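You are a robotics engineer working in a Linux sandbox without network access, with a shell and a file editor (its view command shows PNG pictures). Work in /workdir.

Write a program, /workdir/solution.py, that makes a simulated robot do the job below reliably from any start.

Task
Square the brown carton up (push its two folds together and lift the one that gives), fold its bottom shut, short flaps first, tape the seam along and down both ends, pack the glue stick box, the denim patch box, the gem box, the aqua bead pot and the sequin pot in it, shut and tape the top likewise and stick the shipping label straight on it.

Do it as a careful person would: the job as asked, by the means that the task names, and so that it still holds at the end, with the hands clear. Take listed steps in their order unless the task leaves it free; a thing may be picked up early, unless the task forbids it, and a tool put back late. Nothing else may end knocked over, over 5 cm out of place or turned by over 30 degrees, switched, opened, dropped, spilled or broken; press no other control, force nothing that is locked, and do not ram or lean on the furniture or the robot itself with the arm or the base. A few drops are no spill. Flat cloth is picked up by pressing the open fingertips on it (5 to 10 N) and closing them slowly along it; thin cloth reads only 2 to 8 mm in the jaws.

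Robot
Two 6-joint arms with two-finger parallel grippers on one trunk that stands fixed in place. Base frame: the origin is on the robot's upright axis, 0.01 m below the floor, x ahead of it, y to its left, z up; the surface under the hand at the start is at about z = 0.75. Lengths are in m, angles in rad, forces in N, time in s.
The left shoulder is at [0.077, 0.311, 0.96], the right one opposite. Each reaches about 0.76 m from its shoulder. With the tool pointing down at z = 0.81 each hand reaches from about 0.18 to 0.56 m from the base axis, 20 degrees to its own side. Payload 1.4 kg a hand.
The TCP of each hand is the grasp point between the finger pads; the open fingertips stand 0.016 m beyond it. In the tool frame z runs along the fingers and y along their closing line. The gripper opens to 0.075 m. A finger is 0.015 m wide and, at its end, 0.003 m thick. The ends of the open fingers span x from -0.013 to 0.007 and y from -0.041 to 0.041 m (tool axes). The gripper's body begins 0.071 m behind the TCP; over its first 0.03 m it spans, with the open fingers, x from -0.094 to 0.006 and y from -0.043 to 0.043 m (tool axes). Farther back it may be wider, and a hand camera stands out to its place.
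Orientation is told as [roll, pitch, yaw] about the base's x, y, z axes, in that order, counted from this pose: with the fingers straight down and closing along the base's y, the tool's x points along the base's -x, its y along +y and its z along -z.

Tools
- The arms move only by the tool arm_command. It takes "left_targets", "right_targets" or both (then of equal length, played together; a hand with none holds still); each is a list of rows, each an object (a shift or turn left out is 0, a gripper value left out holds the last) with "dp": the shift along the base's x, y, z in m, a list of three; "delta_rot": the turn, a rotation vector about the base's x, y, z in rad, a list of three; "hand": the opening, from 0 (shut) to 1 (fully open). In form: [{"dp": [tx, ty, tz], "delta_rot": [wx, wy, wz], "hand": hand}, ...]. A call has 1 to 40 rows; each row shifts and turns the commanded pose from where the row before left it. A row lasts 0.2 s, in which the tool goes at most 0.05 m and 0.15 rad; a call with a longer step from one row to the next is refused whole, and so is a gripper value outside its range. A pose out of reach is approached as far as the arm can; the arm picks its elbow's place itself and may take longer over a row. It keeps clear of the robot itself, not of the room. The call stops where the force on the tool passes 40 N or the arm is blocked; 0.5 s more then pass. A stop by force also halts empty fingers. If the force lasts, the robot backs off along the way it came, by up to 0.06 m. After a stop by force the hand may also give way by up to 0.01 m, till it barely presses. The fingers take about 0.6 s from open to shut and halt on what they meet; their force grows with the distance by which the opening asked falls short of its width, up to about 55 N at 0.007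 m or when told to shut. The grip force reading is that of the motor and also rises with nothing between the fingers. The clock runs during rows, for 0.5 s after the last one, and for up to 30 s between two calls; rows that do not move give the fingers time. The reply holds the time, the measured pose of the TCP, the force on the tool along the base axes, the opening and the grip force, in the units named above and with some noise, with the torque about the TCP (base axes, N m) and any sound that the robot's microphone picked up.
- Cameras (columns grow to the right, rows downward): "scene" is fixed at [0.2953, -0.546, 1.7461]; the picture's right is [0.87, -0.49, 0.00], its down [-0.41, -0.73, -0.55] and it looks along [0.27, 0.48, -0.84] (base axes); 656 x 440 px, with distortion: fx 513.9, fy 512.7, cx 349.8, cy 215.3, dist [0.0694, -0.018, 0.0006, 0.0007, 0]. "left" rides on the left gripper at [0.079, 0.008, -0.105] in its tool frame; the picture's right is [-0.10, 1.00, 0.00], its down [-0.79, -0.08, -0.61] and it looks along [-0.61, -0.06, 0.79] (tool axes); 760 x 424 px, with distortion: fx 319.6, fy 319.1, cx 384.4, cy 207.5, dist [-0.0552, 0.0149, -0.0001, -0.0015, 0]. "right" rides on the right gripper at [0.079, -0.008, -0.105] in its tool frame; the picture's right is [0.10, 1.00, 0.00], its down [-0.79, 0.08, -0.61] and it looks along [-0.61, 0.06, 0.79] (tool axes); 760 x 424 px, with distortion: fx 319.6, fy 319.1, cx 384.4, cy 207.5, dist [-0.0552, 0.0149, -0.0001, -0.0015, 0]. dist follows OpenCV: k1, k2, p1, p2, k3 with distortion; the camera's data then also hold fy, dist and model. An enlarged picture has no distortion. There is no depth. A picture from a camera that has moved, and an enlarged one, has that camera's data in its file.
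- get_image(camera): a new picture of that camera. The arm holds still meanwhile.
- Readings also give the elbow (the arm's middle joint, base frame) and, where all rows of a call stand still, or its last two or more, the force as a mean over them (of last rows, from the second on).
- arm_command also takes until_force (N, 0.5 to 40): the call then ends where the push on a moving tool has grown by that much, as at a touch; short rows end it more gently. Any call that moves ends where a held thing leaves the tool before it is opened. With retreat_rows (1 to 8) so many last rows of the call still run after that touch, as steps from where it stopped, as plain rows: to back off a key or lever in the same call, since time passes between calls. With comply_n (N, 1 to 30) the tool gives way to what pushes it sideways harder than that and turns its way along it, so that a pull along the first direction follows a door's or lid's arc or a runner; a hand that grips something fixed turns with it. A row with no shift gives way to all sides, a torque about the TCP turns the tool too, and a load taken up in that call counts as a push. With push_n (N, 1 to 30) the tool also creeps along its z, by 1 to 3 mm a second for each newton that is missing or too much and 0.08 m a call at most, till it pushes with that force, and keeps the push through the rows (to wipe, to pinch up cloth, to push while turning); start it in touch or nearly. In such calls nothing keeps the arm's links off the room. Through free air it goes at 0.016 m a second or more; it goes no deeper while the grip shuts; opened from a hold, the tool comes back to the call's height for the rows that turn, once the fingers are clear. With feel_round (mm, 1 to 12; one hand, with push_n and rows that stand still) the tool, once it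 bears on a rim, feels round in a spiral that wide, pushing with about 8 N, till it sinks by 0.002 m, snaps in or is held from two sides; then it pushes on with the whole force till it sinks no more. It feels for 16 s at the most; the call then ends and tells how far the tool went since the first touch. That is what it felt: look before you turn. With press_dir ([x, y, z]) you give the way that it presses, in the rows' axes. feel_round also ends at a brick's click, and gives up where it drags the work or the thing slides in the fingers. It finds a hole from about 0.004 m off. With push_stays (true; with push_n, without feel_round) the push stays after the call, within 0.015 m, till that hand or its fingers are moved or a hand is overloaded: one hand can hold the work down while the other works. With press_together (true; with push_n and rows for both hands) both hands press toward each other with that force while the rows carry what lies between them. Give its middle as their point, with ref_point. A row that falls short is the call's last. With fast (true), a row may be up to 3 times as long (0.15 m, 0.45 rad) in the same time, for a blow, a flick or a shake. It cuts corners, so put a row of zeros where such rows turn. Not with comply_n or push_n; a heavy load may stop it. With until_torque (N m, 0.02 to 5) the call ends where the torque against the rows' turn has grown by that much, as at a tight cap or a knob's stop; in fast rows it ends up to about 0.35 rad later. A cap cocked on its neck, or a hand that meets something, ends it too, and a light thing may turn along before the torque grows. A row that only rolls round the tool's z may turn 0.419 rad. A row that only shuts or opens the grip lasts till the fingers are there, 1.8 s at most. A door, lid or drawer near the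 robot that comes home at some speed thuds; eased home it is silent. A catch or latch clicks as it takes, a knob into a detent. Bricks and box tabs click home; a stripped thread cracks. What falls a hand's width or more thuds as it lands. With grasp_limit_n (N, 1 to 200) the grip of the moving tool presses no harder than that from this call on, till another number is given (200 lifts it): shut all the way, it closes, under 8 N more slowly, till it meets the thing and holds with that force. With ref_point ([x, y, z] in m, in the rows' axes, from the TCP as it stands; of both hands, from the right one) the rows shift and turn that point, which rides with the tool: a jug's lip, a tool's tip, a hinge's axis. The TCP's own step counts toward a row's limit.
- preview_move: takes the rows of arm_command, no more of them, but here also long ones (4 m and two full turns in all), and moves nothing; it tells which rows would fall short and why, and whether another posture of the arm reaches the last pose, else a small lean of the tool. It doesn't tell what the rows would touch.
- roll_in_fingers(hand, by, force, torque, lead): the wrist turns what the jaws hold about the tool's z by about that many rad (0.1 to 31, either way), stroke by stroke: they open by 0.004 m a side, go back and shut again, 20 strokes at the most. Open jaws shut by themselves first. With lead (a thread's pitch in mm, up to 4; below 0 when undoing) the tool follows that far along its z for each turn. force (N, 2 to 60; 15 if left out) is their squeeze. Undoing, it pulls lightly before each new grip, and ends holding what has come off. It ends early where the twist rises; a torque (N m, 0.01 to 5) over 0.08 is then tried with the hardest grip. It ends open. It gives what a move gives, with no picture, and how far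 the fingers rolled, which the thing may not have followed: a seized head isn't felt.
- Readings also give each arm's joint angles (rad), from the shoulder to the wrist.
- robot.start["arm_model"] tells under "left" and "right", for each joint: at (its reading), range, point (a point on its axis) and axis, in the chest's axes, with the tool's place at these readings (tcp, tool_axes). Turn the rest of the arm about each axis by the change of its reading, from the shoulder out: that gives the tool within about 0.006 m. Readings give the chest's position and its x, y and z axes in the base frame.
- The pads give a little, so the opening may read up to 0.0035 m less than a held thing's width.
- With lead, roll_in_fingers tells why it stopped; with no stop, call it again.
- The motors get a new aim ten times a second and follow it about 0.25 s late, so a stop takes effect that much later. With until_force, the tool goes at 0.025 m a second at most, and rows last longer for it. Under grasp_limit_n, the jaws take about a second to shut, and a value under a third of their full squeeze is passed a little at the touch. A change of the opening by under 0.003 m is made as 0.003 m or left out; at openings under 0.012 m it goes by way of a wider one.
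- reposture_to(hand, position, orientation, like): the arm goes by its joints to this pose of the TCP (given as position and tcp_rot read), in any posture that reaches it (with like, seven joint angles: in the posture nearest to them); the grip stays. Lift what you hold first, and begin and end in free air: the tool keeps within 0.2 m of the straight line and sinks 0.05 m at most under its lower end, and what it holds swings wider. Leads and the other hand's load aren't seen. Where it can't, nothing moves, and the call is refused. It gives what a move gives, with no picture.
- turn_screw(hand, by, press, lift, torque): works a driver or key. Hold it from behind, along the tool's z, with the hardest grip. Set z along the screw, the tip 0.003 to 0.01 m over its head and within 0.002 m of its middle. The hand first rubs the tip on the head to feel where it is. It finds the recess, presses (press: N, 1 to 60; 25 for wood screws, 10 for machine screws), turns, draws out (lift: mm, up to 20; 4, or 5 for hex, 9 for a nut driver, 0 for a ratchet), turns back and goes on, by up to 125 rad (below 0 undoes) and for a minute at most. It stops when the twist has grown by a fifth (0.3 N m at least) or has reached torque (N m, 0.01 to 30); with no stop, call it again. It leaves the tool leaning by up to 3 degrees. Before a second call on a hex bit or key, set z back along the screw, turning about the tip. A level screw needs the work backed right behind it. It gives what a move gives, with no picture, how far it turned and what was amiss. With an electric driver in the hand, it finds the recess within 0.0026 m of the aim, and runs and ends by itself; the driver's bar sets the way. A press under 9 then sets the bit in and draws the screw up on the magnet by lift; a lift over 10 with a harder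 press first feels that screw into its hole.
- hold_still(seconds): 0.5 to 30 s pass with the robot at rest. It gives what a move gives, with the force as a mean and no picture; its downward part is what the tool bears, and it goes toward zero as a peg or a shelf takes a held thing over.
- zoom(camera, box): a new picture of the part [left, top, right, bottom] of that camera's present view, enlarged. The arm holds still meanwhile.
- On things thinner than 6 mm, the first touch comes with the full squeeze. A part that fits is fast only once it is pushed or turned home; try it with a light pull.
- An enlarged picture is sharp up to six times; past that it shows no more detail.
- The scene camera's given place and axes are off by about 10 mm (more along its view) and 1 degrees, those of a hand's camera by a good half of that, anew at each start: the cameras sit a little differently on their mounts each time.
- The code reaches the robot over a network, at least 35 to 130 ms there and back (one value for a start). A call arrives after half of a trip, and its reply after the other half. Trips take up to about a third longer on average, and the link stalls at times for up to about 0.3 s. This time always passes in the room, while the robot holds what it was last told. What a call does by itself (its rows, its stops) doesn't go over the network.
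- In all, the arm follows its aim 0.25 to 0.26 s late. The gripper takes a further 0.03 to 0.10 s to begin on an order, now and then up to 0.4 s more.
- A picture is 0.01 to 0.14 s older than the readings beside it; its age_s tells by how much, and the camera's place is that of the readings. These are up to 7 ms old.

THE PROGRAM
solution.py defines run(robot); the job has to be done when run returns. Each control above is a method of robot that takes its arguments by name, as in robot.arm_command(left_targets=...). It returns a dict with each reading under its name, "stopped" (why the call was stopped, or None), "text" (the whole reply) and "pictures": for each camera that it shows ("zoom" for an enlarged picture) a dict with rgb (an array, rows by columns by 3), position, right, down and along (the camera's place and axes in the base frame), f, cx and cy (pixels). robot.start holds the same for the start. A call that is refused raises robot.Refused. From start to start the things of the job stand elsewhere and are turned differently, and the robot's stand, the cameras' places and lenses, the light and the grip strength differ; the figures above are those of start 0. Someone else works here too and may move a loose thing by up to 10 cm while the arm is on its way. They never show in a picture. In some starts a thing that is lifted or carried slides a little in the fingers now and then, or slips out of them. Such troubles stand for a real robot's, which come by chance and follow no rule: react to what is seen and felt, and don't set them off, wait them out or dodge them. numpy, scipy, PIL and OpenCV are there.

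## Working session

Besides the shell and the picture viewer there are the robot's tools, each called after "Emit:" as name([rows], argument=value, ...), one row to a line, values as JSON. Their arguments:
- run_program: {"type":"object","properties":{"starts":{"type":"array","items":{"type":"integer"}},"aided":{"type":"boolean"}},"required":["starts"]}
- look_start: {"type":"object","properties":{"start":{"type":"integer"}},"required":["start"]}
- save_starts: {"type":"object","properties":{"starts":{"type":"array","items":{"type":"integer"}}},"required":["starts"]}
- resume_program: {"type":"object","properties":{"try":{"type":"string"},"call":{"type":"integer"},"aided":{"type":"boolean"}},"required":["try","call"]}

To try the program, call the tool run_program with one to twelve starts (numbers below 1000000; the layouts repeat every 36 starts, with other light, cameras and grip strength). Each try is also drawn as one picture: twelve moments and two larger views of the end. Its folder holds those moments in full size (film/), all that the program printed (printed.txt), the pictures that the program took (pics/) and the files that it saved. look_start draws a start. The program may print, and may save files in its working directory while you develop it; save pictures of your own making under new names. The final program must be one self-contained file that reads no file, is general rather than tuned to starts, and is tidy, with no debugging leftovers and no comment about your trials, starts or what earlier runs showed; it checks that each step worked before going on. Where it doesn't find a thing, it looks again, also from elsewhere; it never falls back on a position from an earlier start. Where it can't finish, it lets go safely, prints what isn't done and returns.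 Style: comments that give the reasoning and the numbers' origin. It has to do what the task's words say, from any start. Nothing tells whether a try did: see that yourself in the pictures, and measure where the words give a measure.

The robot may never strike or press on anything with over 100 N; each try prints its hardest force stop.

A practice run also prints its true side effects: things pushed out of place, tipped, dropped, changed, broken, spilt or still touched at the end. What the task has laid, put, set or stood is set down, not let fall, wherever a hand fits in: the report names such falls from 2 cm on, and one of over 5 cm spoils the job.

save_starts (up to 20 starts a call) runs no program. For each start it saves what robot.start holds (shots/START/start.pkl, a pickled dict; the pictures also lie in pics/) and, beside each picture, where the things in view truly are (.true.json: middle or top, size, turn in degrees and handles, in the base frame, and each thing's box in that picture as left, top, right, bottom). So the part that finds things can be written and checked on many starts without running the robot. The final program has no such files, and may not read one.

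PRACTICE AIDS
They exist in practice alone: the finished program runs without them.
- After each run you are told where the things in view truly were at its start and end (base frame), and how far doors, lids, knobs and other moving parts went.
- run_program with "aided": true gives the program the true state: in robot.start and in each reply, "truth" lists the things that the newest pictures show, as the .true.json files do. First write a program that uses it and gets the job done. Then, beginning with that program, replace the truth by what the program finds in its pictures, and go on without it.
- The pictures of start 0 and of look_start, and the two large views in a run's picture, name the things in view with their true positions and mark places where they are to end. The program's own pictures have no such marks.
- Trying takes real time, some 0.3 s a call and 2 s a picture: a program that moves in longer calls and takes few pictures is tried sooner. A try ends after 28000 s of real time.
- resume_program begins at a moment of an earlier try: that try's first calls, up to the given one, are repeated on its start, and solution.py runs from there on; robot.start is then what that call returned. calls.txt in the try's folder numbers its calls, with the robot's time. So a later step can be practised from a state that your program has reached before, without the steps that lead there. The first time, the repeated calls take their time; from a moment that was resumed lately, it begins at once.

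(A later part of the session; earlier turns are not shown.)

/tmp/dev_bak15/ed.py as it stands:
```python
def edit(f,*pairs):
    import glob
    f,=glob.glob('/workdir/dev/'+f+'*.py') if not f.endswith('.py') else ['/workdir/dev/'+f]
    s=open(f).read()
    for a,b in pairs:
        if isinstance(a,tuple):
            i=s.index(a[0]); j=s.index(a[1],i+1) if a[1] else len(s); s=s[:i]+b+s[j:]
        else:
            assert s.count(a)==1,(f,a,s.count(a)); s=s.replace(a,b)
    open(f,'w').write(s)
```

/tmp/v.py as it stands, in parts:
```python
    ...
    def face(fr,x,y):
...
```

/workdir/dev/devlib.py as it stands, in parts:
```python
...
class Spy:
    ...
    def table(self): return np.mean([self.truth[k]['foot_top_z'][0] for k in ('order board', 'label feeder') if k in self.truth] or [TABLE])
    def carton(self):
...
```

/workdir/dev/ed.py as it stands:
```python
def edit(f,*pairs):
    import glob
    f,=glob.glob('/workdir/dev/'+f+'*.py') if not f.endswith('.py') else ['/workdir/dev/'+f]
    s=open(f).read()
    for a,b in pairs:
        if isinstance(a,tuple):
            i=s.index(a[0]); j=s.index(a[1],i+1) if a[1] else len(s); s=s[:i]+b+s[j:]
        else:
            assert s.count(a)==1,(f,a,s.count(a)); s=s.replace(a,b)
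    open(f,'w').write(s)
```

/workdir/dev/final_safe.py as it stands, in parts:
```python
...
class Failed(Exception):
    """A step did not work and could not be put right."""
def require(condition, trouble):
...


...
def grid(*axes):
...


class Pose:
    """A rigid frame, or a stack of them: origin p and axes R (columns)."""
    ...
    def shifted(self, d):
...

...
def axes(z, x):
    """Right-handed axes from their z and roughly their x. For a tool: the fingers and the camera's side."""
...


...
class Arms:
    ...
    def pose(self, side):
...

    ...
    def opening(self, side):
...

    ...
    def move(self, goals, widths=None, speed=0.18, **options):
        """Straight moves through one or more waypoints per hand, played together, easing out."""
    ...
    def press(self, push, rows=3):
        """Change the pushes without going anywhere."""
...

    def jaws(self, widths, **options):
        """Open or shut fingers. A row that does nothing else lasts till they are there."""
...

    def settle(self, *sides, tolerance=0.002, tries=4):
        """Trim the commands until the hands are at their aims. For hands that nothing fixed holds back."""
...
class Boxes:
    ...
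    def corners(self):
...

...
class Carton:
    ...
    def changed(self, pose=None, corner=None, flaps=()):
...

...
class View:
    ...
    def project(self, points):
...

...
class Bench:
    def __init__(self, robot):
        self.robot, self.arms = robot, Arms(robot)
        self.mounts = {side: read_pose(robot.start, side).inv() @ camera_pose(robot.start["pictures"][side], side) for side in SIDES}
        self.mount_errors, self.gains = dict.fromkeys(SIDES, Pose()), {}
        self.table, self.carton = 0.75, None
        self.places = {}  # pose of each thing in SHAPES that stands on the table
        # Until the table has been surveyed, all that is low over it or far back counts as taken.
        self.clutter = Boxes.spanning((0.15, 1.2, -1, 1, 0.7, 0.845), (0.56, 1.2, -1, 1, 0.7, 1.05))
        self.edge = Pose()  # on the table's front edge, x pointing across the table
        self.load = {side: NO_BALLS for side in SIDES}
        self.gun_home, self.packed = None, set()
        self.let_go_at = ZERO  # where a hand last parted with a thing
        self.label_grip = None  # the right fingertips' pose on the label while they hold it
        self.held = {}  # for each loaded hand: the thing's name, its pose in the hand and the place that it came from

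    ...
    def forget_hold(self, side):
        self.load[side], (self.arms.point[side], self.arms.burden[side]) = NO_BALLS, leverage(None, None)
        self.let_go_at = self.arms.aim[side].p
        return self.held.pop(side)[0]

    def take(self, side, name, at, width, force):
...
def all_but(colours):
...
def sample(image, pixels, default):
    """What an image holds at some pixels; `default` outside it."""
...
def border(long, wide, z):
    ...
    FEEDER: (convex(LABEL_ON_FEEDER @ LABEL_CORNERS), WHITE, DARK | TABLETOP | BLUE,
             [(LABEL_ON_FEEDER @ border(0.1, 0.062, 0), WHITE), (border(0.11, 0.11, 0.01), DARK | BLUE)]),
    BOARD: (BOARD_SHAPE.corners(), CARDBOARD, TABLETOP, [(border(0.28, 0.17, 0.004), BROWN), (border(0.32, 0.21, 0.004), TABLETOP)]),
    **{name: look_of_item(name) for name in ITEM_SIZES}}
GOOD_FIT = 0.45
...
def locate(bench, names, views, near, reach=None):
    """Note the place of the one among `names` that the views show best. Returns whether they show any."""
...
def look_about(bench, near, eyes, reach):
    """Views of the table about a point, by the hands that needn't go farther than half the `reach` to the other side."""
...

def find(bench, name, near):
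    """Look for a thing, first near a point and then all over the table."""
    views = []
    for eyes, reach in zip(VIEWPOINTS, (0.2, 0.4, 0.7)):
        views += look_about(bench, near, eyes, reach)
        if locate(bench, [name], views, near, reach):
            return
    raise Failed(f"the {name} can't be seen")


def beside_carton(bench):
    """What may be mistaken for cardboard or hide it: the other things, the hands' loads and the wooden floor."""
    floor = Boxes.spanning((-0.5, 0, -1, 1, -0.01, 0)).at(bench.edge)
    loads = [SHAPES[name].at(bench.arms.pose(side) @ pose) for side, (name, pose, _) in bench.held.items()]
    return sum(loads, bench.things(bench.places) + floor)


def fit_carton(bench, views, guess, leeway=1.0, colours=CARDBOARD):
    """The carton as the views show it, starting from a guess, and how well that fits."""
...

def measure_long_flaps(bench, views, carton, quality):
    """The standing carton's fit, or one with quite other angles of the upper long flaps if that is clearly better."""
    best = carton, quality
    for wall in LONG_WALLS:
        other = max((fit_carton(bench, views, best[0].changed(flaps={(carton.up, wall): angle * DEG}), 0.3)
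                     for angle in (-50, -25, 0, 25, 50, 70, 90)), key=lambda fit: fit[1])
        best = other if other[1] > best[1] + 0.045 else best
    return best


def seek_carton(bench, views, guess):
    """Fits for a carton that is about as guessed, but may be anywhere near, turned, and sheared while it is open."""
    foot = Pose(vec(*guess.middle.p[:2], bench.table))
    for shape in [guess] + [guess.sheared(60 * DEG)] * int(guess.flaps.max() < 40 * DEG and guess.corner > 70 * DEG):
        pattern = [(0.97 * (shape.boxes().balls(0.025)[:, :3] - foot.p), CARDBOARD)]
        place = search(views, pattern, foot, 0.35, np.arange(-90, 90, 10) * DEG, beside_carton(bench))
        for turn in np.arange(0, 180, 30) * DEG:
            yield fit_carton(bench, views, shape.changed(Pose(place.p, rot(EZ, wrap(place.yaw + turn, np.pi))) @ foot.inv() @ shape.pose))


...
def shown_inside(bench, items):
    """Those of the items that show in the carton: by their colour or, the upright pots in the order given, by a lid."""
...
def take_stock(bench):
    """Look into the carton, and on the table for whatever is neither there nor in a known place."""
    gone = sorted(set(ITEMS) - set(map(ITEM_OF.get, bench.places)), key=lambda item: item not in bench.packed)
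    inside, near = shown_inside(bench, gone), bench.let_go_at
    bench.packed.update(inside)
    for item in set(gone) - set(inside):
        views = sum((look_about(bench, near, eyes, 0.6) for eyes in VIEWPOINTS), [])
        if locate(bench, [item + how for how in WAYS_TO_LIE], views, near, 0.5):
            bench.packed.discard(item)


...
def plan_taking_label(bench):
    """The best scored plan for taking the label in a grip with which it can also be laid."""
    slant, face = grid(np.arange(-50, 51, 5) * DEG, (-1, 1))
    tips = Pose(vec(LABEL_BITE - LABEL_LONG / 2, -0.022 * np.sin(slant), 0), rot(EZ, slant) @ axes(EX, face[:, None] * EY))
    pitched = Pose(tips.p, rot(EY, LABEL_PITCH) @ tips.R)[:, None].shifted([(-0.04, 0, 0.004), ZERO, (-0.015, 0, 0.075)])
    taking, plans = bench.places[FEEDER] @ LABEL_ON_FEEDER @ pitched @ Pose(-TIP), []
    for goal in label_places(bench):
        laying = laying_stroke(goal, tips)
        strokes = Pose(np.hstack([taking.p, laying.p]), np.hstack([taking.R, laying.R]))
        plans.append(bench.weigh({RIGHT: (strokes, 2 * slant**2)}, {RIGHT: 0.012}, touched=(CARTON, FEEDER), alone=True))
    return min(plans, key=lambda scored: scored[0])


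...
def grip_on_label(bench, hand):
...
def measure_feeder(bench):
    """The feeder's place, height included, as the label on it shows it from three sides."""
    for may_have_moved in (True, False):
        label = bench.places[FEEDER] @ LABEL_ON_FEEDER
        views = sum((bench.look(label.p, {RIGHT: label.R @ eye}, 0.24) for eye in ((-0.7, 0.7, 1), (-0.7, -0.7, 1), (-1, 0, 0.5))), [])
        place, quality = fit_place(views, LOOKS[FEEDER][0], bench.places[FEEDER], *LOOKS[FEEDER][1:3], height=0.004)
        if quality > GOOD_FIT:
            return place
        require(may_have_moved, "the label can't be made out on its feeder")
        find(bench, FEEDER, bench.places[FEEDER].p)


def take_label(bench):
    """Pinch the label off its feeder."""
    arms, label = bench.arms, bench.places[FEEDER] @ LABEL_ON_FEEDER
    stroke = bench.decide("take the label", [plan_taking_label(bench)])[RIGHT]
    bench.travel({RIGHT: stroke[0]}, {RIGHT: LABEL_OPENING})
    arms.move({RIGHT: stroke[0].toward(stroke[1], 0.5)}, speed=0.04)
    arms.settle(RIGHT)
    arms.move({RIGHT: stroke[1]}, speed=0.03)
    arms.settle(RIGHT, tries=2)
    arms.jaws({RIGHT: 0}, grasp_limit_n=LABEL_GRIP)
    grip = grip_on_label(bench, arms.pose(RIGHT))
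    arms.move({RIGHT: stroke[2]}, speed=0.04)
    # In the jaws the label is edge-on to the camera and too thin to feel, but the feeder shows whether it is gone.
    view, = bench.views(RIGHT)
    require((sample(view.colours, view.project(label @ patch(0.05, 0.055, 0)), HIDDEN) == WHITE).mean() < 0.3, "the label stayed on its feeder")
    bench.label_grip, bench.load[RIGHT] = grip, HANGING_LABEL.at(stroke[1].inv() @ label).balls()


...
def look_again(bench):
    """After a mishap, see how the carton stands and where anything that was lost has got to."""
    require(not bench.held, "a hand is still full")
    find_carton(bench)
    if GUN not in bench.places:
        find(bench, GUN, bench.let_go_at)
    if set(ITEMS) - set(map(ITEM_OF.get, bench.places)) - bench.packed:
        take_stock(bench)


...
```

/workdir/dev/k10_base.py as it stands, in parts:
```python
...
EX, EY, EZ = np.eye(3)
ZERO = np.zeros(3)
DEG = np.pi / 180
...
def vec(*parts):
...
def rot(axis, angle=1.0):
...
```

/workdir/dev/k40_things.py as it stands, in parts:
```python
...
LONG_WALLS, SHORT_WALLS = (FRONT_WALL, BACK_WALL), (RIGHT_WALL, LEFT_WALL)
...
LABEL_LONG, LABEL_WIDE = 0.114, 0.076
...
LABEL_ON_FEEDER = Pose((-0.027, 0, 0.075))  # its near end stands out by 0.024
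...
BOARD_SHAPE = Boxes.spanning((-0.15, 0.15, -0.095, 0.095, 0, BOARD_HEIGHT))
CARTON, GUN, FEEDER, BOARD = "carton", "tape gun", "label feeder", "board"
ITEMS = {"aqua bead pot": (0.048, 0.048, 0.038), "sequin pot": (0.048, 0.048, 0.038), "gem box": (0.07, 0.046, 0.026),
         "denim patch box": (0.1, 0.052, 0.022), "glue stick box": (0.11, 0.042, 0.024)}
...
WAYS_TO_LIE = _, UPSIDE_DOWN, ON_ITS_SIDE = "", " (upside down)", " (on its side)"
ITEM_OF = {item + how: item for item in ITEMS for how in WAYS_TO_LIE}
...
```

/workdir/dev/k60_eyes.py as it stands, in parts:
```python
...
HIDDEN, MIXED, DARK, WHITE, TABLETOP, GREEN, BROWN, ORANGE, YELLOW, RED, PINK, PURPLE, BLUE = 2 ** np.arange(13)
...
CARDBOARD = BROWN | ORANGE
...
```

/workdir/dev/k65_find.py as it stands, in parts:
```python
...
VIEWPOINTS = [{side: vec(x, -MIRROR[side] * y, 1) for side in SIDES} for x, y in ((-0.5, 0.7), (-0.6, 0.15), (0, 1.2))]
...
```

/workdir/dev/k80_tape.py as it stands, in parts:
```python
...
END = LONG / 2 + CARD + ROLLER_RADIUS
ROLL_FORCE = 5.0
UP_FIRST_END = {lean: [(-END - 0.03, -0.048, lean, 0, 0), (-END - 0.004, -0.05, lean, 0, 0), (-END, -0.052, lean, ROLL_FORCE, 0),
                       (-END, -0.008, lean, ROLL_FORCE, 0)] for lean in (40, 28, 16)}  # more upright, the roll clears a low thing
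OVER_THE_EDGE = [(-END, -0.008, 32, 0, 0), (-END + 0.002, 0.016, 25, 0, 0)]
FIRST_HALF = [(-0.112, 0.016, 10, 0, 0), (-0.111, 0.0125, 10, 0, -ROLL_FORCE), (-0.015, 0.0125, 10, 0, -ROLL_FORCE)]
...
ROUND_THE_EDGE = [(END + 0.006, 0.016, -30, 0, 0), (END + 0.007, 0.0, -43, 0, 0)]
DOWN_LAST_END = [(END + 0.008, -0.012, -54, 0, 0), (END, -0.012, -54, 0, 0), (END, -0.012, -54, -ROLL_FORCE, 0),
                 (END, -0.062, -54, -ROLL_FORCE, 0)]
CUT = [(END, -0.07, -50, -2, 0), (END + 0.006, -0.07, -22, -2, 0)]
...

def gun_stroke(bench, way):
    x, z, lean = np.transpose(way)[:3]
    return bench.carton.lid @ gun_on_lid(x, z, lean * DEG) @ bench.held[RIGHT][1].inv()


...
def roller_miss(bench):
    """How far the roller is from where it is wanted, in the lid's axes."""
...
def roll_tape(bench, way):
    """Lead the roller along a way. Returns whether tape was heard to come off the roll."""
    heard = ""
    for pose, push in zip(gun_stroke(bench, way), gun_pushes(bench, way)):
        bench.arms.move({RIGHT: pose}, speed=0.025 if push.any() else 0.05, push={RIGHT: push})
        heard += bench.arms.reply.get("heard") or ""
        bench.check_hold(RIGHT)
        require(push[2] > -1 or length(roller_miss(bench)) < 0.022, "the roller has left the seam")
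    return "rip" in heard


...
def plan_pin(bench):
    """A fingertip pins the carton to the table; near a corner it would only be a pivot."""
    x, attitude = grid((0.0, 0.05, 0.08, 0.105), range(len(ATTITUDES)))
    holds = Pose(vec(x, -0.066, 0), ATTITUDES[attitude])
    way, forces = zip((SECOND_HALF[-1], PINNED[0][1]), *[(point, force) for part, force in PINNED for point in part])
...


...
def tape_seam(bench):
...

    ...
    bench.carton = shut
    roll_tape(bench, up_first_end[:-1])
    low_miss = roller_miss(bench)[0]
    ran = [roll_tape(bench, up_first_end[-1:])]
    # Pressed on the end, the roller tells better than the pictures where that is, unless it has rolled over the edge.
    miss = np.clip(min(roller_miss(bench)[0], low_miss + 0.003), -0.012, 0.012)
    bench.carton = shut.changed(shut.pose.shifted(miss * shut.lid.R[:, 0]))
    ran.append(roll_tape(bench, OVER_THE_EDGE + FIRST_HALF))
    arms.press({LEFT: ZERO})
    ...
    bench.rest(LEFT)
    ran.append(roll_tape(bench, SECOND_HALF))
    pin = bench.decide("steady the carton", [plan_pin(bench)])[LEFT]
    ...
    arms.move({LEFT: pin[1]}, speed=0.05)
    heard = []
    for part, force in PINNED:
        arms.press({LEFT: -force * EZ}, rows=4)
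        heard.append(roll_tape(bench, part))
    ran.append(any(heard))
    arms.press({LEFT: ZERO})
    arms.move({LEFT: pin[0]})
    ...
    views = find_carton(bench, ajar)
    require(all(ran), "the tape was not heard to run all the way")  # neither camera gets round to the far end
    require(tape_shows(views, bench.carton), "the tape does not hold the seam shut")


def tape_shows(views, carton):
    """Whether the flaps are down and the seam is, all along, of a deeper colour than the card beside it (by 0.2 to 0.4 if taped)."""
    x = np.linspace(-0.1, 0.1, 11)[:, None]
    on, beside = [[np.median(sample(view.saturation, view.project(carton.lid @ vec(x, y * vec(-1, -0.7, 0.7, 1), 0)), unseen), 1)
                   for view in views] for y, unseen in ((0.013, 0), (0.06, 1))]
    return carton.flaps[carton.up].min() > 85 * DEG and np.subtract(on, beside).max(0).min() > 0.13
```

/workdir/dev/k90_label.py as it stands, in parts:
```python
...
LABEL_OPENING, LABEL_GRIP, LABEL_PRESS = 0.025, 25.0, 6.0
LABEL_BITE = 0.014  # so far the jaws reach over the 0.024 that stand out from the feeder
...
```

View /workdir/dev/m.png

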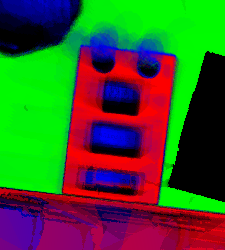

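```bash
cd /workdir && for d in runs/069_start* runs/070_start*; do awk '/STEP 11/{f=1} /STEP 12/{f=0} f' $d/log.txt | grep -E "^#[0-9]+ arm_.*\| R\[" | sed -E 's/.*R\[.* w([0-9.]+).*/\1/' | awk 'p>20&&p<30&&$1<10{printf "%s ",$1} {p=$1}'; done; echo; cat > /tmp/e.py <<'EOF'
exec(open('/workdir/dev/ed.py').read())
edit('k50',
("        self.let_go_at = ZERO  # where a hand last parted with a thing\n", "        self.last_ways = {}  # for each thing, the ends of the way that a hand last took it\n"),
("""        self.let_go_at = self.arms.aim[side].p
        return self.held.pop(side)[0]
""","""        name, _, origin = self.held.pop(side)
        self.last_ways[ITEM_OF.get(name, name)] = origin.p, self.arms.aim[side].p
        return name
"""))
edit('k65',
("[(LABEL_ON_FEEDER @ border(0.1, 0.062, 0), WHITE), (border(0.11, 0.11, 0.01), DARK | BLUE)]),",
 "[(LABEL_ON_FEEDER @ border(0.1, 0.062, 0), WHITE), (border(0.11, 0.11, 0.01), DARK | BLUE),\n              (border(0.085, 0.094, 0.075)[np.r_[-7:8]], DARK | BLUE)]),"),
("    BOARD: (BOARD_SHAPE.corners(), CARDBOARD, TABLETOP, [(border(0.28, 0.17, 0.004), BROWN), (border(0.32, 0.21, 0.004), TABLETOP)]),",
 """    BOARD: (BOARD_SHAPE.corners(), CARDBOARD, TABLETOP,
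            [(border(0.28, 0.17, 0.004), BROWN), (border(0.28, 0.17, 0.004), all_but(TABLETOP)), (border(0.32, 0.21, 0.004), TABLETOP)]),"""),
(("def find(bench, name, near):","def beside_carton"),
'''def find(bench, name, *spots):
    """Look for a thing, first near some spots and then all over the table."""
    views = []
    for (eyes, reach), near in itertools.product(zip(VIEWPOINTS, (0.2, 0.4, 0.7)), spots):
        views += look_about(bench, near, eyes, reach)
        if locate(bench, [name], views, near, reach):
            return
    if name in ITEM_OF:  # it may have tipped over, so it counts as lost
        del bench.places[name]
        bench.last_ways.setdefault(ITEM_OF[name], (spots[0], spots[-1]))
    raise Failed(f"the {name} can't be seen")


'''),
(("def measure_long_flaps","def seek_carton"),
'''def tape_shows(views, carton):
    """Whether the flaps are down and the seam is, all along, of a deeper colour than the card beside it (by 0.2 to 0.4 if taped)."""
    x = np.linspace(-0.1, 0.1, 11)[:, None]
    on, beside = [[np.median(sample(view.saturation, view.project(carton.lid @ vec(x, y * vec(-1, -0.7, 0.7, 1), 0)), unseen), 1)
                   for view in views] for y, unseen in ((0.013, 0), (0.06, 1))]
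    return carton.flaps[carton.up].min() > 85 * DEG and np.subtract(on, beside).max(0).min() > 0.13


def measure_long_flaps(bench, views, carton):
    """The standing carton's fit, or one with quite other angles of the upper long flaps if that is clearly better."""
    best = fit_carton(bench, views, carton, 0.3)
    for wall in () if tape_shows(views, best[0]) else LONG_WALLS:
        other = max((fit_carton(bench, views, best[0].changed(flaps={(carton.up, wall): angle * DEG}), 0.3)
                     for angle in (-50, -25, 0, 25, 50, 70, 90)), key=lambda fit: fit[1])
        best = other if other[1] > best[1] + 0.045 else best
    return best


'''),
("measure_long_flaps(bench, views, carton, quality)","measure_long_flaps(bench, views, carton)"))
edit('k80',
(("UP_FIRST_END = {","OVER_THE_EDGE ="),
'''UP_FIRST_END = {lean: [(-END - 0.03, -0.037, lean, 0, 0), (-END - 0.004, -0.039, lean, 0, 0), (-END, -0.041, lean, ROLL_FORCE, 0),
                       (-END, -0.008, lean, ROLL_FORCE, 0)] for lean in (40, 28, 16)}  # more upright, the roll clears a low thing
'''),
("(END, -0.062, -54, -ROLL_FORCE, 0)]","(END, -0.048, -54, -ROLL_FORCE, 0)]"),
(("CUT = [","def gun_stroke"),
'''TEAR_OFF = [(END + 0.03, -0.048, -45, 0, 0), (END + 0.03, 0.06, -12, 0, 0)]
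BACK_OVER = [(0.0, 0.06, 15, 0, 0)]
# Meanwhile the left hand pins the carton with so many newtons. Any harder, and its sharp tip may lodge in the card.
PINNED = (ROUND_THE_EDGE, 8.0), (DOWN_LAST_END, 14.0), (TEAR_OFF, 8.0)


'''),
('''Returns whether tape was heard to come off the roll."""''','''Returns the number of rips heard; the tape gives one for about each 0.025 that is laid."""'''),
('return "rip" in heard','return heard.count("rip")'),
("grid((0.0, 0.05, 0.08, 0.105), range","grid((0.0, 0.025, 0.05, 0.08), range"),
("""    roll_tape(bench, up_first_end[:-1])
    low_miss = roller_miss(bench)[0]
    ran = [roll_tape(bench, up_first_end[-1:])]
""","""    rips = [roll_tape(bench, up_first_end[:-1])]
    low_miss = roller_miss(bench)[0]
    rips[0] += roll_tape(bench, up_first_end[-1:])
"""),
("ran.append(roll_tape(bench, OVER","rips.append(roll_tape(bench, OVER"),
("ran.append(roll_tape(bench, SECOND","rips.append(roll_tape(bench, SECOND"),
("""    heard = []
    for part, force in PINNED:
        arms.press({LEFT: -force * EZ}, rows=4)
        heard.append(roll_tape(bench, part))
    ran.append(any(heard))
""","""    rips.append(0)
    for part, force in PINNED:
        arms.press({LEFT: -force * EZ}, rows=4)
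        rips[-1] += roll_tape(bench, part)
"""),
("require(all(ran),","require(min(rips) >= 2,"),
(("\n\ndef tape_shows",None),""))
edit('k85',
("""    inside, near = shown_inside(bench, gone), bench.let_go_at
""","""    inside = shown_inside(bench, gone)
"""),
("""        views = sum((look_about(bench, near, eyes, 0.6) for eyes in VIEWPOINTS), [])
        if locate(bench, [item + how for how in WAYS_TO_LIE], views, near, 0.5):""",
"""        spots = np.linspace(*bench.last_ways[item], 3)[:2]
        views = sum((look_about(bench, near, eyes, 0.6) for near in spots for eyes in VIEWPOINTS), [])
        if locate(bench, [item + how for how in WAYS_TO_LIE], views, spots[1], 0.5):"""))
edit('k90',
("tips = Pose(vec(LABEL_BITE - LABEL_LONG / 2, -0.022 * np.sin(slant), 0), rot(EZ, slant) @ axes(EX, face[:, None] * EY))",
 "corner = 0.003 * np.abs(np.sin(slant))  # at a slant, one corner of the tips goes ahead\n    tips = Pose(vec(LABEL_BITE - LABEL_LONG / 2 - corner, -0.022 * np.sin(slant), 0), rot(EZ, slant) @ axes(EX, face[:, None] * EY))"),
("""        find(bench, FEEDER, bench.places[FEEDER].p)
""","""        if not locate(bench, [FEEDER], views, label.p, 0.15):
            find(bench, FEEDER, label.p)
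"""),
("""    arms.move({RIGHT: stroke[1]}, speed=0.03)
    arms.settle(RIGHT, tries=2)
    arms.jaws({RIGHT: 0}, grasp_limit_n=LABEL_GRIP)
    grip = grip_on_label(bench, arms.pose(RIGHT))
    arms.move({RIGHT: stroke[2]}, speed=0.04)
""","""    # Jaws that don't shut fully have caught the feeder's lip as well, so the label is nearer than it looked.
    for nearer in np.outer((0, -0.006, -0.012), label.R[:, 0]):
        arms.move({RIGHT: stroke[1].shifted(nearer)}, speed=0.03)
        arms.settle(RIGHT, tries=2)
        arms.jaws({RIGHT: 0}, grasp_limit_n=LABEL_GRIP)
        if arms.opening(RIGHT) < 0.002:
            break
        arms.jaws({RIGHT: LABEL_OPENING})
    else:
        raise Failed("the jaws catch on the feeder")
    grip = grip_on_label(bench, arms.pose(RIGHT).shifted(-nearer))
    arms.move({RIGHT: stroke[2].shifted(nearer)}, speed=0.04)
"""))
edit('k95',
("        find(bench, GUN, bench.let_go_at)\n","""        find(bench, GUN, *bench.last_ways[GUN])
    for name in set(ITEM_OF) - set(ITEMS):  # one that has tipped over is easily mistaken, and may roll
        bench.places.pop(name, None)
"""))
EOF
python3 /tmp/e.py; grep -n "let_go_at" dev/*.py | grep -v final_safe | cut -c1-120; tail -5 dev/k80_tape.py; cat dev/k75_flaps.py
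```

```text
0.2 0.2 0.3 0.3 0.3 0.3 0.3 0.4 0.2 0.3 0.4 0.3 0.0 0.3 0.2 0.4 0.7 4.6 0.4 0.4 0.3 
    roll_tape(bench, BACK_OVER)
    bench.set_down(RIGHT, bench.held[RIGHT][2])
    views = find_carton(bench, ajar)
    require(min(rips) >= 2, "the tape was not heard to run all the way")  # neither camera gets round to the far end
    require(tape_shows(views, bench.carton), "the tape does not hold the seam shut")


# ----------------------------------------------------------------------------
# Folding the flaps
# ----------------------------------------------------------------------------
# Angles in degrees through which the jaws lead a flap. It stays at about the last.
OUTWARD, INWARD, APART = (-18, -36, -54, -26), (17, 34, 50, 30), (-4, -14, -24, -8)
HOLD_FORCE = 12.0  # keeps the long flaps down


def plan_bend(bench, walls, angles):
    """`walls` gives, for one hand or both, the wall whose upper flap it bends."""
    carton, end = bench.carton, bench.carton.up
    states = [carton] * 2 + [carton.changed(flaps={(end, tuple(walls.values())): angle * DEG}) for angle in (*angles, angles[-1])]
    if angles[0] > 0:  # the flap's edges then square the carton
        states[3:] = [state.sheared(np.clip(state.corner, 86 * DEG, 94 * DEG)) for state in states[3:]]
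    grips, cost = flap_grips(LONG if FRONT_WALL in walls.values() else SHORT)
    off = vec(np.r_[0.045, np.zeros(len(states) - 2), 0.045], 0, 0)
    options = {side: (stacked([state.flap_frames()[end, wall] for state in states]) @ grips[:, None].shifted(off), cost) for side, wall in walls.items()}
    score, plan = bench.weigh(options, dict.fromkeys(walls, FLAP_OPENING), [state.boxes() for state in states], alone=True)
    return score, (plan, states[-1])


def bend_flaps(bench, choices, angles):
    """Bend flaps in the jaws, which neither shoves nor shears the carton."""
    arms = bench.arms
    plan, bent = approach(bench, CARTON, "bend a flap", lambda: [plan_bend(bench, walls, angles) for walls in choices], FLAP_OPENING)
    grip_flaps(bench, plan)
    bench.carton = bent
    # The crease's moment would lift that end of the carton with about 1 N.
    arms.move(step_of(plan, 2), speed=0.04, push=dict.fromkeys(plan, -3 * (angles[0] > 0) * EZ))
    arms.move({side: stroke[3:-2] for side, stroke in plan.items()}, speed=0.04)
    arms.move(step_of(plan, -2), speed=0.04, push=dict.fromkeys(plan, ZERO))
    arms.jaws(dict.fromkeys(plan, FLAP_OPENING))
    arms.move(step_of(plan, -1), speed=0.1)
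    find_carton(bench)


def flap_pushes(frames):
    """Ways for shut fingertips to follow a flap's outer face through its `frames`, and their costs."""
    follow = frames[-1].turn_to(frames) * vec(0, 0.3)[:, None, None, None]
    turned = (rot(follow) @ ATTITUDES[:, None]).reshape(-1, len(frames), 3, 3)
    strokes = Pose(frames @ (0.064, 0, -CARD / 2), turned) @ Pose(-TIP)
    facing = dot(turned[..., 2], frames.R[..., 2])
    return strokes, 1 - facing.mean(-1) + excess(facing[:, -1], 0.5, -0.15)  # fingers that lie along it would end on the rim


def plan_fold(bench, depth):
    """To stay in, a short flap has to be pushed far into the carton."""
    carton, end = bench.carton.sheared(np.pi / 2), bench.carton.up
    angles = np.linspace(carton.flaps[end, SHORT_WALLS], depth, 7)
    states = [carton.changed(flaps={(end, SHORT_WALLS): pair}) for pair in (angles[0] - 22 * DEG, *angles)]
    frames = {side: stacked([state.flap_frames()[end, wall] for state in states]) for side, wall in carton.left_to_right(SHORT_WALLS).items()}
    boxes = [state.boxes() for state in states[1:2] + states[1:]]
    pushes = {side: vec(0, 0, 2, 3, 4, 4.5, 5, 6)[:, None] * frames[side].R[..., 2] for side in SIDES}  # the crease yields at 4.8 N
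    score, plan = bench.weigh({side: flap_pushes(frames[side]) for side in SIDES}, dict.fromkeys(SIDES, 0), boxes, pushes=pushes)
    return score, (plan, pushes, carton.changed(flaps={(end, SHORT_WALLS): 85 * DEG}))


def fold_pair(bench, depth):
    """Fold both short flaps at once, so that the two pushes cancel and the carton stays where it is."""
    arms = bench.arms
    plan, pushes, folded = approach(bench, CARTON, "fold the short flaps", lambda: [plan_fold(bench, depth)], 0)
    before = bench.carton
    for k in range(1, len(plan[LEFT])):
        arms.move(step_of(plan, k), speed=0.06, push=step_of(pushes, k))
        if k > 1 and sum((arms.aim[side].p - arms.pose(side).p) @ unit(pushes[side][k]) for side in SIDES) > 0.035:
            break  # a long flap is in their way
    else:
        bench.carton = folded
        bench.wait(30)
    arms.move({side: plan[side][k:0:-1] for side in SIDES}, speed=0.1, push=dict.fromkeys(SIDES, ZERO))
    find_carton(bench, before)


def near_and_far(carton):
    return sorted(LONG_WALLS, key=lambda wall: -carton.walls().p[wall] @ carton.lid.R[:, 1])


def shutting(carton, wall, side, count, bracing):
    """The carton's states as a hand shuts a long flap and presses it down, that hand's ways, and both hands' pushes.

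    The other hand has hold of the carton, bears down on it with the force `bracing` and pushes back.
    """
    angles = np.linspace(carton.flaps[carton.up, wall], 89 * DEG, count)
    states = [carton.changed(flaps={(carton.up, wall): angle}) for angle in np.r_[angles[0] - 25 * DEG, angles, angles[-1]]]
    frames = stacked([state.flap_frames()[carton.up, wall] for state in states])
    push = np.r_[0, 0, 4, [7.5] * (count - 2), HOLD_FORCE][:, None] * frames.R[..., 2]  # the crease yields at 7.5 N
    return states[1:2] + states[1:], flap_pushes(frames), {side: push, OTHER[side]: push * (-0.9, -0.9, 0) - bracing * EZ}


def plan_tuck(bench):
    """The left jaws start the far long flap, while the right tip holds its short flap down: 10 degrees proud, it would jam."""
    end, (near, wall), short = bench.carton.up, near_and_far(bench.carton), bench.carton.left_to_right(SHORT_WALLS)[RIGHT]
    carton = bench.carton.changed(flaps={(end, short): 95 * DEG})
    states = [carton] * 2 + [carton.changed(flaps={(end, wall): max(angle * DEG, carton.flaps[end, wall])}) for angle in (18, 36)]
    grips, cost = flap_grips(LONG)
    folds = stacked([state.flap_frames()[end, wall] for state in states]) @ grips[:, None].shifted(np.outer((0.045, 0, 0, 0), EX))
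    # The grip has to leave the right hand room for shutting the near flap next.
    later, (ways, costs), pushes = shutting(states[-1], near, RIGHT, 4, 3)
    score, plan = bench.weigh({LEFT: (folds[:, np.r_[0:4, [3] * 6]], cost), RIGHT: (ways[:, np.r_[[0] * 4, 0:6]], costs)}, {LEFT: 0.02, RIGHT: 0},
                              [state.boxes() for state in states + later], pushes={side: np.pad(push, ((4, 0), (0, 0))) for side, push in pushes.items()})
    across, attitude = grid((-0.04, -0.025, 0.025, 0.04), range(len(ATTITUDES)))
    tips = carton.flap_frames()[end, short] @ vec(0.052, across[:, None], -CARD / 2)
    holds = Pose(tips, ATTITUDES[attitude, None]) @ Pose(-TIP - np.outer((0.11, 0, 0, 0, 0.055, 0.11), EZ))
    order = np.r_[0:4, 3, 3]
    more, plan = bench.weigh({LEFT: (plan[LEFT][None, order], 0), RIGHT: (holds, 0.3 * tilt(ATTITUDES[attitude]) ** 2)},
                             {LEFT: 0.02, RIGHT: 0}, [states[k].boxes() for k in order])
    return max(score, more), (plan, states[-1])


def shut_flap(bench, wall, side):
    """Push a long flap shut and keep it pressed down."""
    arms = bench.arms
    states, ways, pushes = shutting(bench.carton, wall, side, 13, -arms.push[OTHER[side]][2])
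    plan = bench.choose("shut a long flap", {side: ways}, {side: 0}, [state.boxes() for state in states], pushes=pushes)
    bench.travel(step_of(plan, 0), {side: 0})
    for k in range(1, len(states) - 1):
        arms.move(step_of(plan, k), speed=0.05, push=step_of(pushes, k))
        # A tip that trails slides toward the crease, where it needs ever more force.
        if k < len(states) - 3:
            arms.settle(side, tolerance=0.004, tries=2)
        require(length(arms.pose(side).p - arms.aim[side].p) < 0.018, "the fingertip slid off its place on a long flap")
    arms.press({side: -HOLD_FORCE * EZ})
    bench.carton = states[-1]


def fold_long_flaps(bench):
    arms, end = bench.arms, bench.carton.up
    plan, tucked = approach(bench, CARTON, "fold a long flap", lambda: [plan_tuck(bench)], {LEFT: FLAP_OPENING, RIGHT: 0})
    before, (near, far) = bench.carton, near_and_far(bench.carton)
    arms.move({RIGHT: plan[RIGHT][1]}, speed=0.05, push={RIGHT: -1.5 * EZ})
    grip_flaps(bench, {LEFT: plan[LEFT]})
    arms.move({LEFT: plan[LEFT][2:4]}, speed=0.04, push={LEFT: -3 * EZ})
    arms.move({RIGHT: plan[RIGHT][-1]}, speed=0.1, push={RIGHT: ZERO})
    bench.carton = tucked
    shut_flap(bench, near, RIGHT)
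    arms.move({LEFT: plan[LEFT][2]}, speed=0.05, push={LEFT: ZERO})
    arms.jaws({LEFT: FLAP_OPENING})
    bench.carton = bench.carton.changed(flaps={(end, far): max(16 * DEG, before.flaps[end, far])})
    arms.move({LEFT: plan[LEFT][2].shifted(0.05 * bench.carton.flap_frames().R[end, far, :, 0])}, speed=0.1)
    shut_flap(bench, far, LEFT)
    bench.wait(20)
    bench.carton = before.changed(flaps={(end, LONG_WALLS): 53 * DEG})
    arms.move({side: arms.aim[side].shifted(0.065 * EZ - 0.03 * before.walls().R[wall, :, 2])
               for side, wall in zip(SIDES, (far, near))}, speed=0.06, push=dict.fromkeys(SIDES, ZERO))
    find_carton(bench, before)
```

```bash
cd /workdir && ls dev | head -80 && wc -l dev/k*.py && cat dev/vw.py | head -120
```

```text
B
F
J
L
P
Q
R
S
T
X
Z
a.py
build.py
cal
devlib.py
dry.py
e1.py
ed.py
ends.py
ev.py
final.py
final_safe.py
job.py
k10_base.py
k20_arms.py
k30_plan.py
k40_things.py
k45_calib.py
k50_bench.py
k60_eyes.py
k65_find.py
k70_carton.py
k75_flaps.py
k80_tape.py
k85_pack.py
k90_label.py
k95_main.py
lid.py
m.png
mont.py
names.py
off.py
old
set.py
sim.py
stubs.py
tapes.py
util.py
vw.py
   229 dev/k10_base.py
   158 dev/k20_arms.py
   223 dev/k30_plan.py
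   112 dev/k40_things.py
   103 dev/k45_calib.py
   240 dev/k50_bench.py
   166 dev/k60_eyes.py
   257 dev/k65_find.py
   346 dev/k70_carton.py
   147 dev/k75_flaps.py
   183 dev/k80_tape.py
   166 dev/k85_pack.py
   164 dev/k90_label.py
   126 dev/k95_main.py
  2620 total
exec(open('/workdir/dev/off.py').read())
import time
_src=open('/workdir/dev/devlib.py').read()
exec(_src[_src.index('def true_flat'):_src.index('OFFSETS =')]); exec(_src[_src.index('def plain'):_src.index('class DevBench')])
log=print
class TR:
    def __init__(s,truth,table): s.truth=truth; s.seen=set(truth); s.table=table
def bench_at(n,s,call=None):
    S=pickle.load(open(rundir(n,s)+'/states.pkl','rb')); b=bench0(); vars(b).update(unplain(S[max(k for k in S if call is None or k<=call)])); return b
def run_views(n,s,sel=None):
    d=rundir(n,s); L=pickle.load(open(d+'/views.pkl','rb')); H=hist(n,s); b=bench_at(n,s)
    shots=[h for h in H if h['call'] in('get_image','zoom')]
    fs=sorted(glob.glob(d+'/pics/*.png'),key=lambda f:int(os.path.basename(f).split('_')[0]))[-len(shots):]
    F={h['n']:(f,h) for h,f in zip(shots,fs)}; V=[]
    off=H[-1]['offset']; ROOT_SHIFT.update(H[-1].get('root',{}))
    if int(n)==59:
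        E,b.features=pickle.load(open(f'/workdir/dev/cal/cal{s}.pkl','rb')); off={}
        for k,x in zip(SIDES,E): off[k],b.mount_errors[k],ROOT_SHIFT[k]=x[:6],nudge(x[6:12]),x[12:]
    run_views.bench=b
    for e in L:
        if sel and not sel(e): continue
        f,h=F[e['n']]; k=e['side']
        v=View(loadpic(f),k,{m:q+off[m]-h['offset'][m] for m,q in((k,e['q']),(OTHER[k],e['other']))},e['opening'],b.mounts[k]@b.mount_errors[k]); v.e=e; v.file=f; V.append(v)
    return V
def survey_truth(V):
    T={}
    for v in V: T.update(v.e['truth'])
    z=np.mean([T[k]['foot_top_z'][0] for k in ('order board','label feeder') if k in T]+[T['gem box']['centre'][2]-0.021,T['shipping label']['centre'][2]-0.0753,T['brown carton back wall']['centre'][2]-0.0115])
    r=TR(T,z); return z,true_carton(r),{k:true_place(r,k) for k in SHAPES}
def draw(v,boxes,col=(255,0,255),im=None,k=1):
    im=v.rgb.copy() if im is None else im
    for c in v.project(boxes.corners()):
        for i in range(8):
            for j in (1,2,4):
                if not i&j and np.abs(c[[i,i|j]]).max()<5000: cv2.line(im,*[tuple(np.int32(((c[m]+.5)*k-.5)*16)) for m in (i,i|j)],col,1,cv2.LINE_AA,4)
    return im
def ortho(V,frame,x,y,res,pick='median'):
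    P=frame@vec(np.arange(*x,res)[::-1,None],np.arange(*y,res)[None,::-1],0); out=[]
    for v in V:
        px=v.project(P).astype(np.float32); im=cv2.remap(v.rgb,px,None,cv2.INTER_LINEAR).astype(np.float32)
        u,w=px[...,0],px[...,1]; ok=(u>1)&(u<758)&(w>1)&(w<400)&(w<165+1.5*np.abs(u-385))&(unit(v.pose.p-P)@frame.R[:,2]>0.6); im[~ok]=np.nan; out.append(im)
    import warnings; warnings.simplefilter('ignore')
    return np.nan_to_num(np.nanmedian(out,0)).astype(np.uint8)
def colour_views(V,gain=None,z=0.74):
    gain=gain or {k:white_balance([v for v in V if v.side==k][:14],z) for k in SIDES}
    for v in V: name_colours(v,gain[v.side])
    return gain
def draw_parts(v,parts,im=None,k=1,col=(255,0,255)):
    im=cv2.resize(v.rgb,None,fx=k,fy=k) if im is None else im
    for p in outline(v,parts)[3]: cv2.circle(im,tuple(np.int32(((p+.5)*k-.5)*16)),14,col,-1,cv2.LINE_AA,4)
    return im
PAL={HIDDEN:(0,0,0),MIXED:(0,255,255),DARK:(70,70,70),WHITE:(255,255,255),TABLETOP:(120,170,140),GREEN:(0,200,0),BROWN:(160,110,60),ORANGE:(255,130,0),YELLOW:(255,255,0),RED:(255,0,0),PINK:(255,120,200),PURPLE:(140,0,200),BLUE:(0,60,255)}
def painted(v):
    im=np.zeros_like(v.rgb)
    for k,c in PAL.items(): im[v.colours==k]=c
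    return im
def crop(im,px,w=120,h=90,k=2):
    u,t=np.int32(px); u=np.clip(u,w//2,im.shape[1]-w//2); t=np.clip(t,h//2,im.shape[0]-h//2)
    return cv2.resize(im[t-h//2:t+h//2,u-w//2:u+w//2],None,fx=k,fy=k,interpolation=cv2.INTER_NEAREST)
def trace(n,s,a,z):
    "yields call number, true carton (in my frame), true-ish hand poses"
    H=hist(n,s); b=bench_at(n,s,a); c=b.carton.changed(b.carton.pose.shifted(-b.off))
    for h in H:
        if not a<=h['n']<=z or 'left_position' not in h: continue
        JOINT_ZERO.update(h['offset']); ROOT_SHIFT.update(h['root'])
        A=object.__new__(Arms); A.reply=h; A.sent={k:Pose(*v) for k,v in h['sent'].items()}
        T={t['name']:t for t in h.get('truth') or []}
        if sum(k.startswith('brown carton') for k in T)>=4: c=true_carton(TR(T,b.table),c)
        yield h,c.changed(c.pose.shifted(b.off)),{k:A.pose(k) for k in SIDES}
def mm(v): return np.round(1000*np.asarray(v)).astype(int)
class StillArms:
    def __init__(s,v): s.v=v
    def pose(s,k): return tool_pose(k,s.v.joints[k])
def events(n,s,kind):
    "yields event, bench at that time, its coloured views"
    E=pickle.load(open(rundir(n,s)+'/events.pkl','rb')); L=pickle.load(open(rundir(n,s)+'/views.pkl','rb'))
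    for e in E:
        if e['kind']!=kind: continue
        def load(e=e):
            ns={x['n'] for x in L[e['views'][0]:e['views'][1]]}; V=run_views(n,s,lambda x:x['n'] in ns)
            b=bench0(); vars(b).update(unplain(e['state'])); colour_views(V,b.gains); b.arms=StillArms(V[-1]); return b,V
        yield unplain({k:v for k,v in e.items() if k!='state'}),load
```

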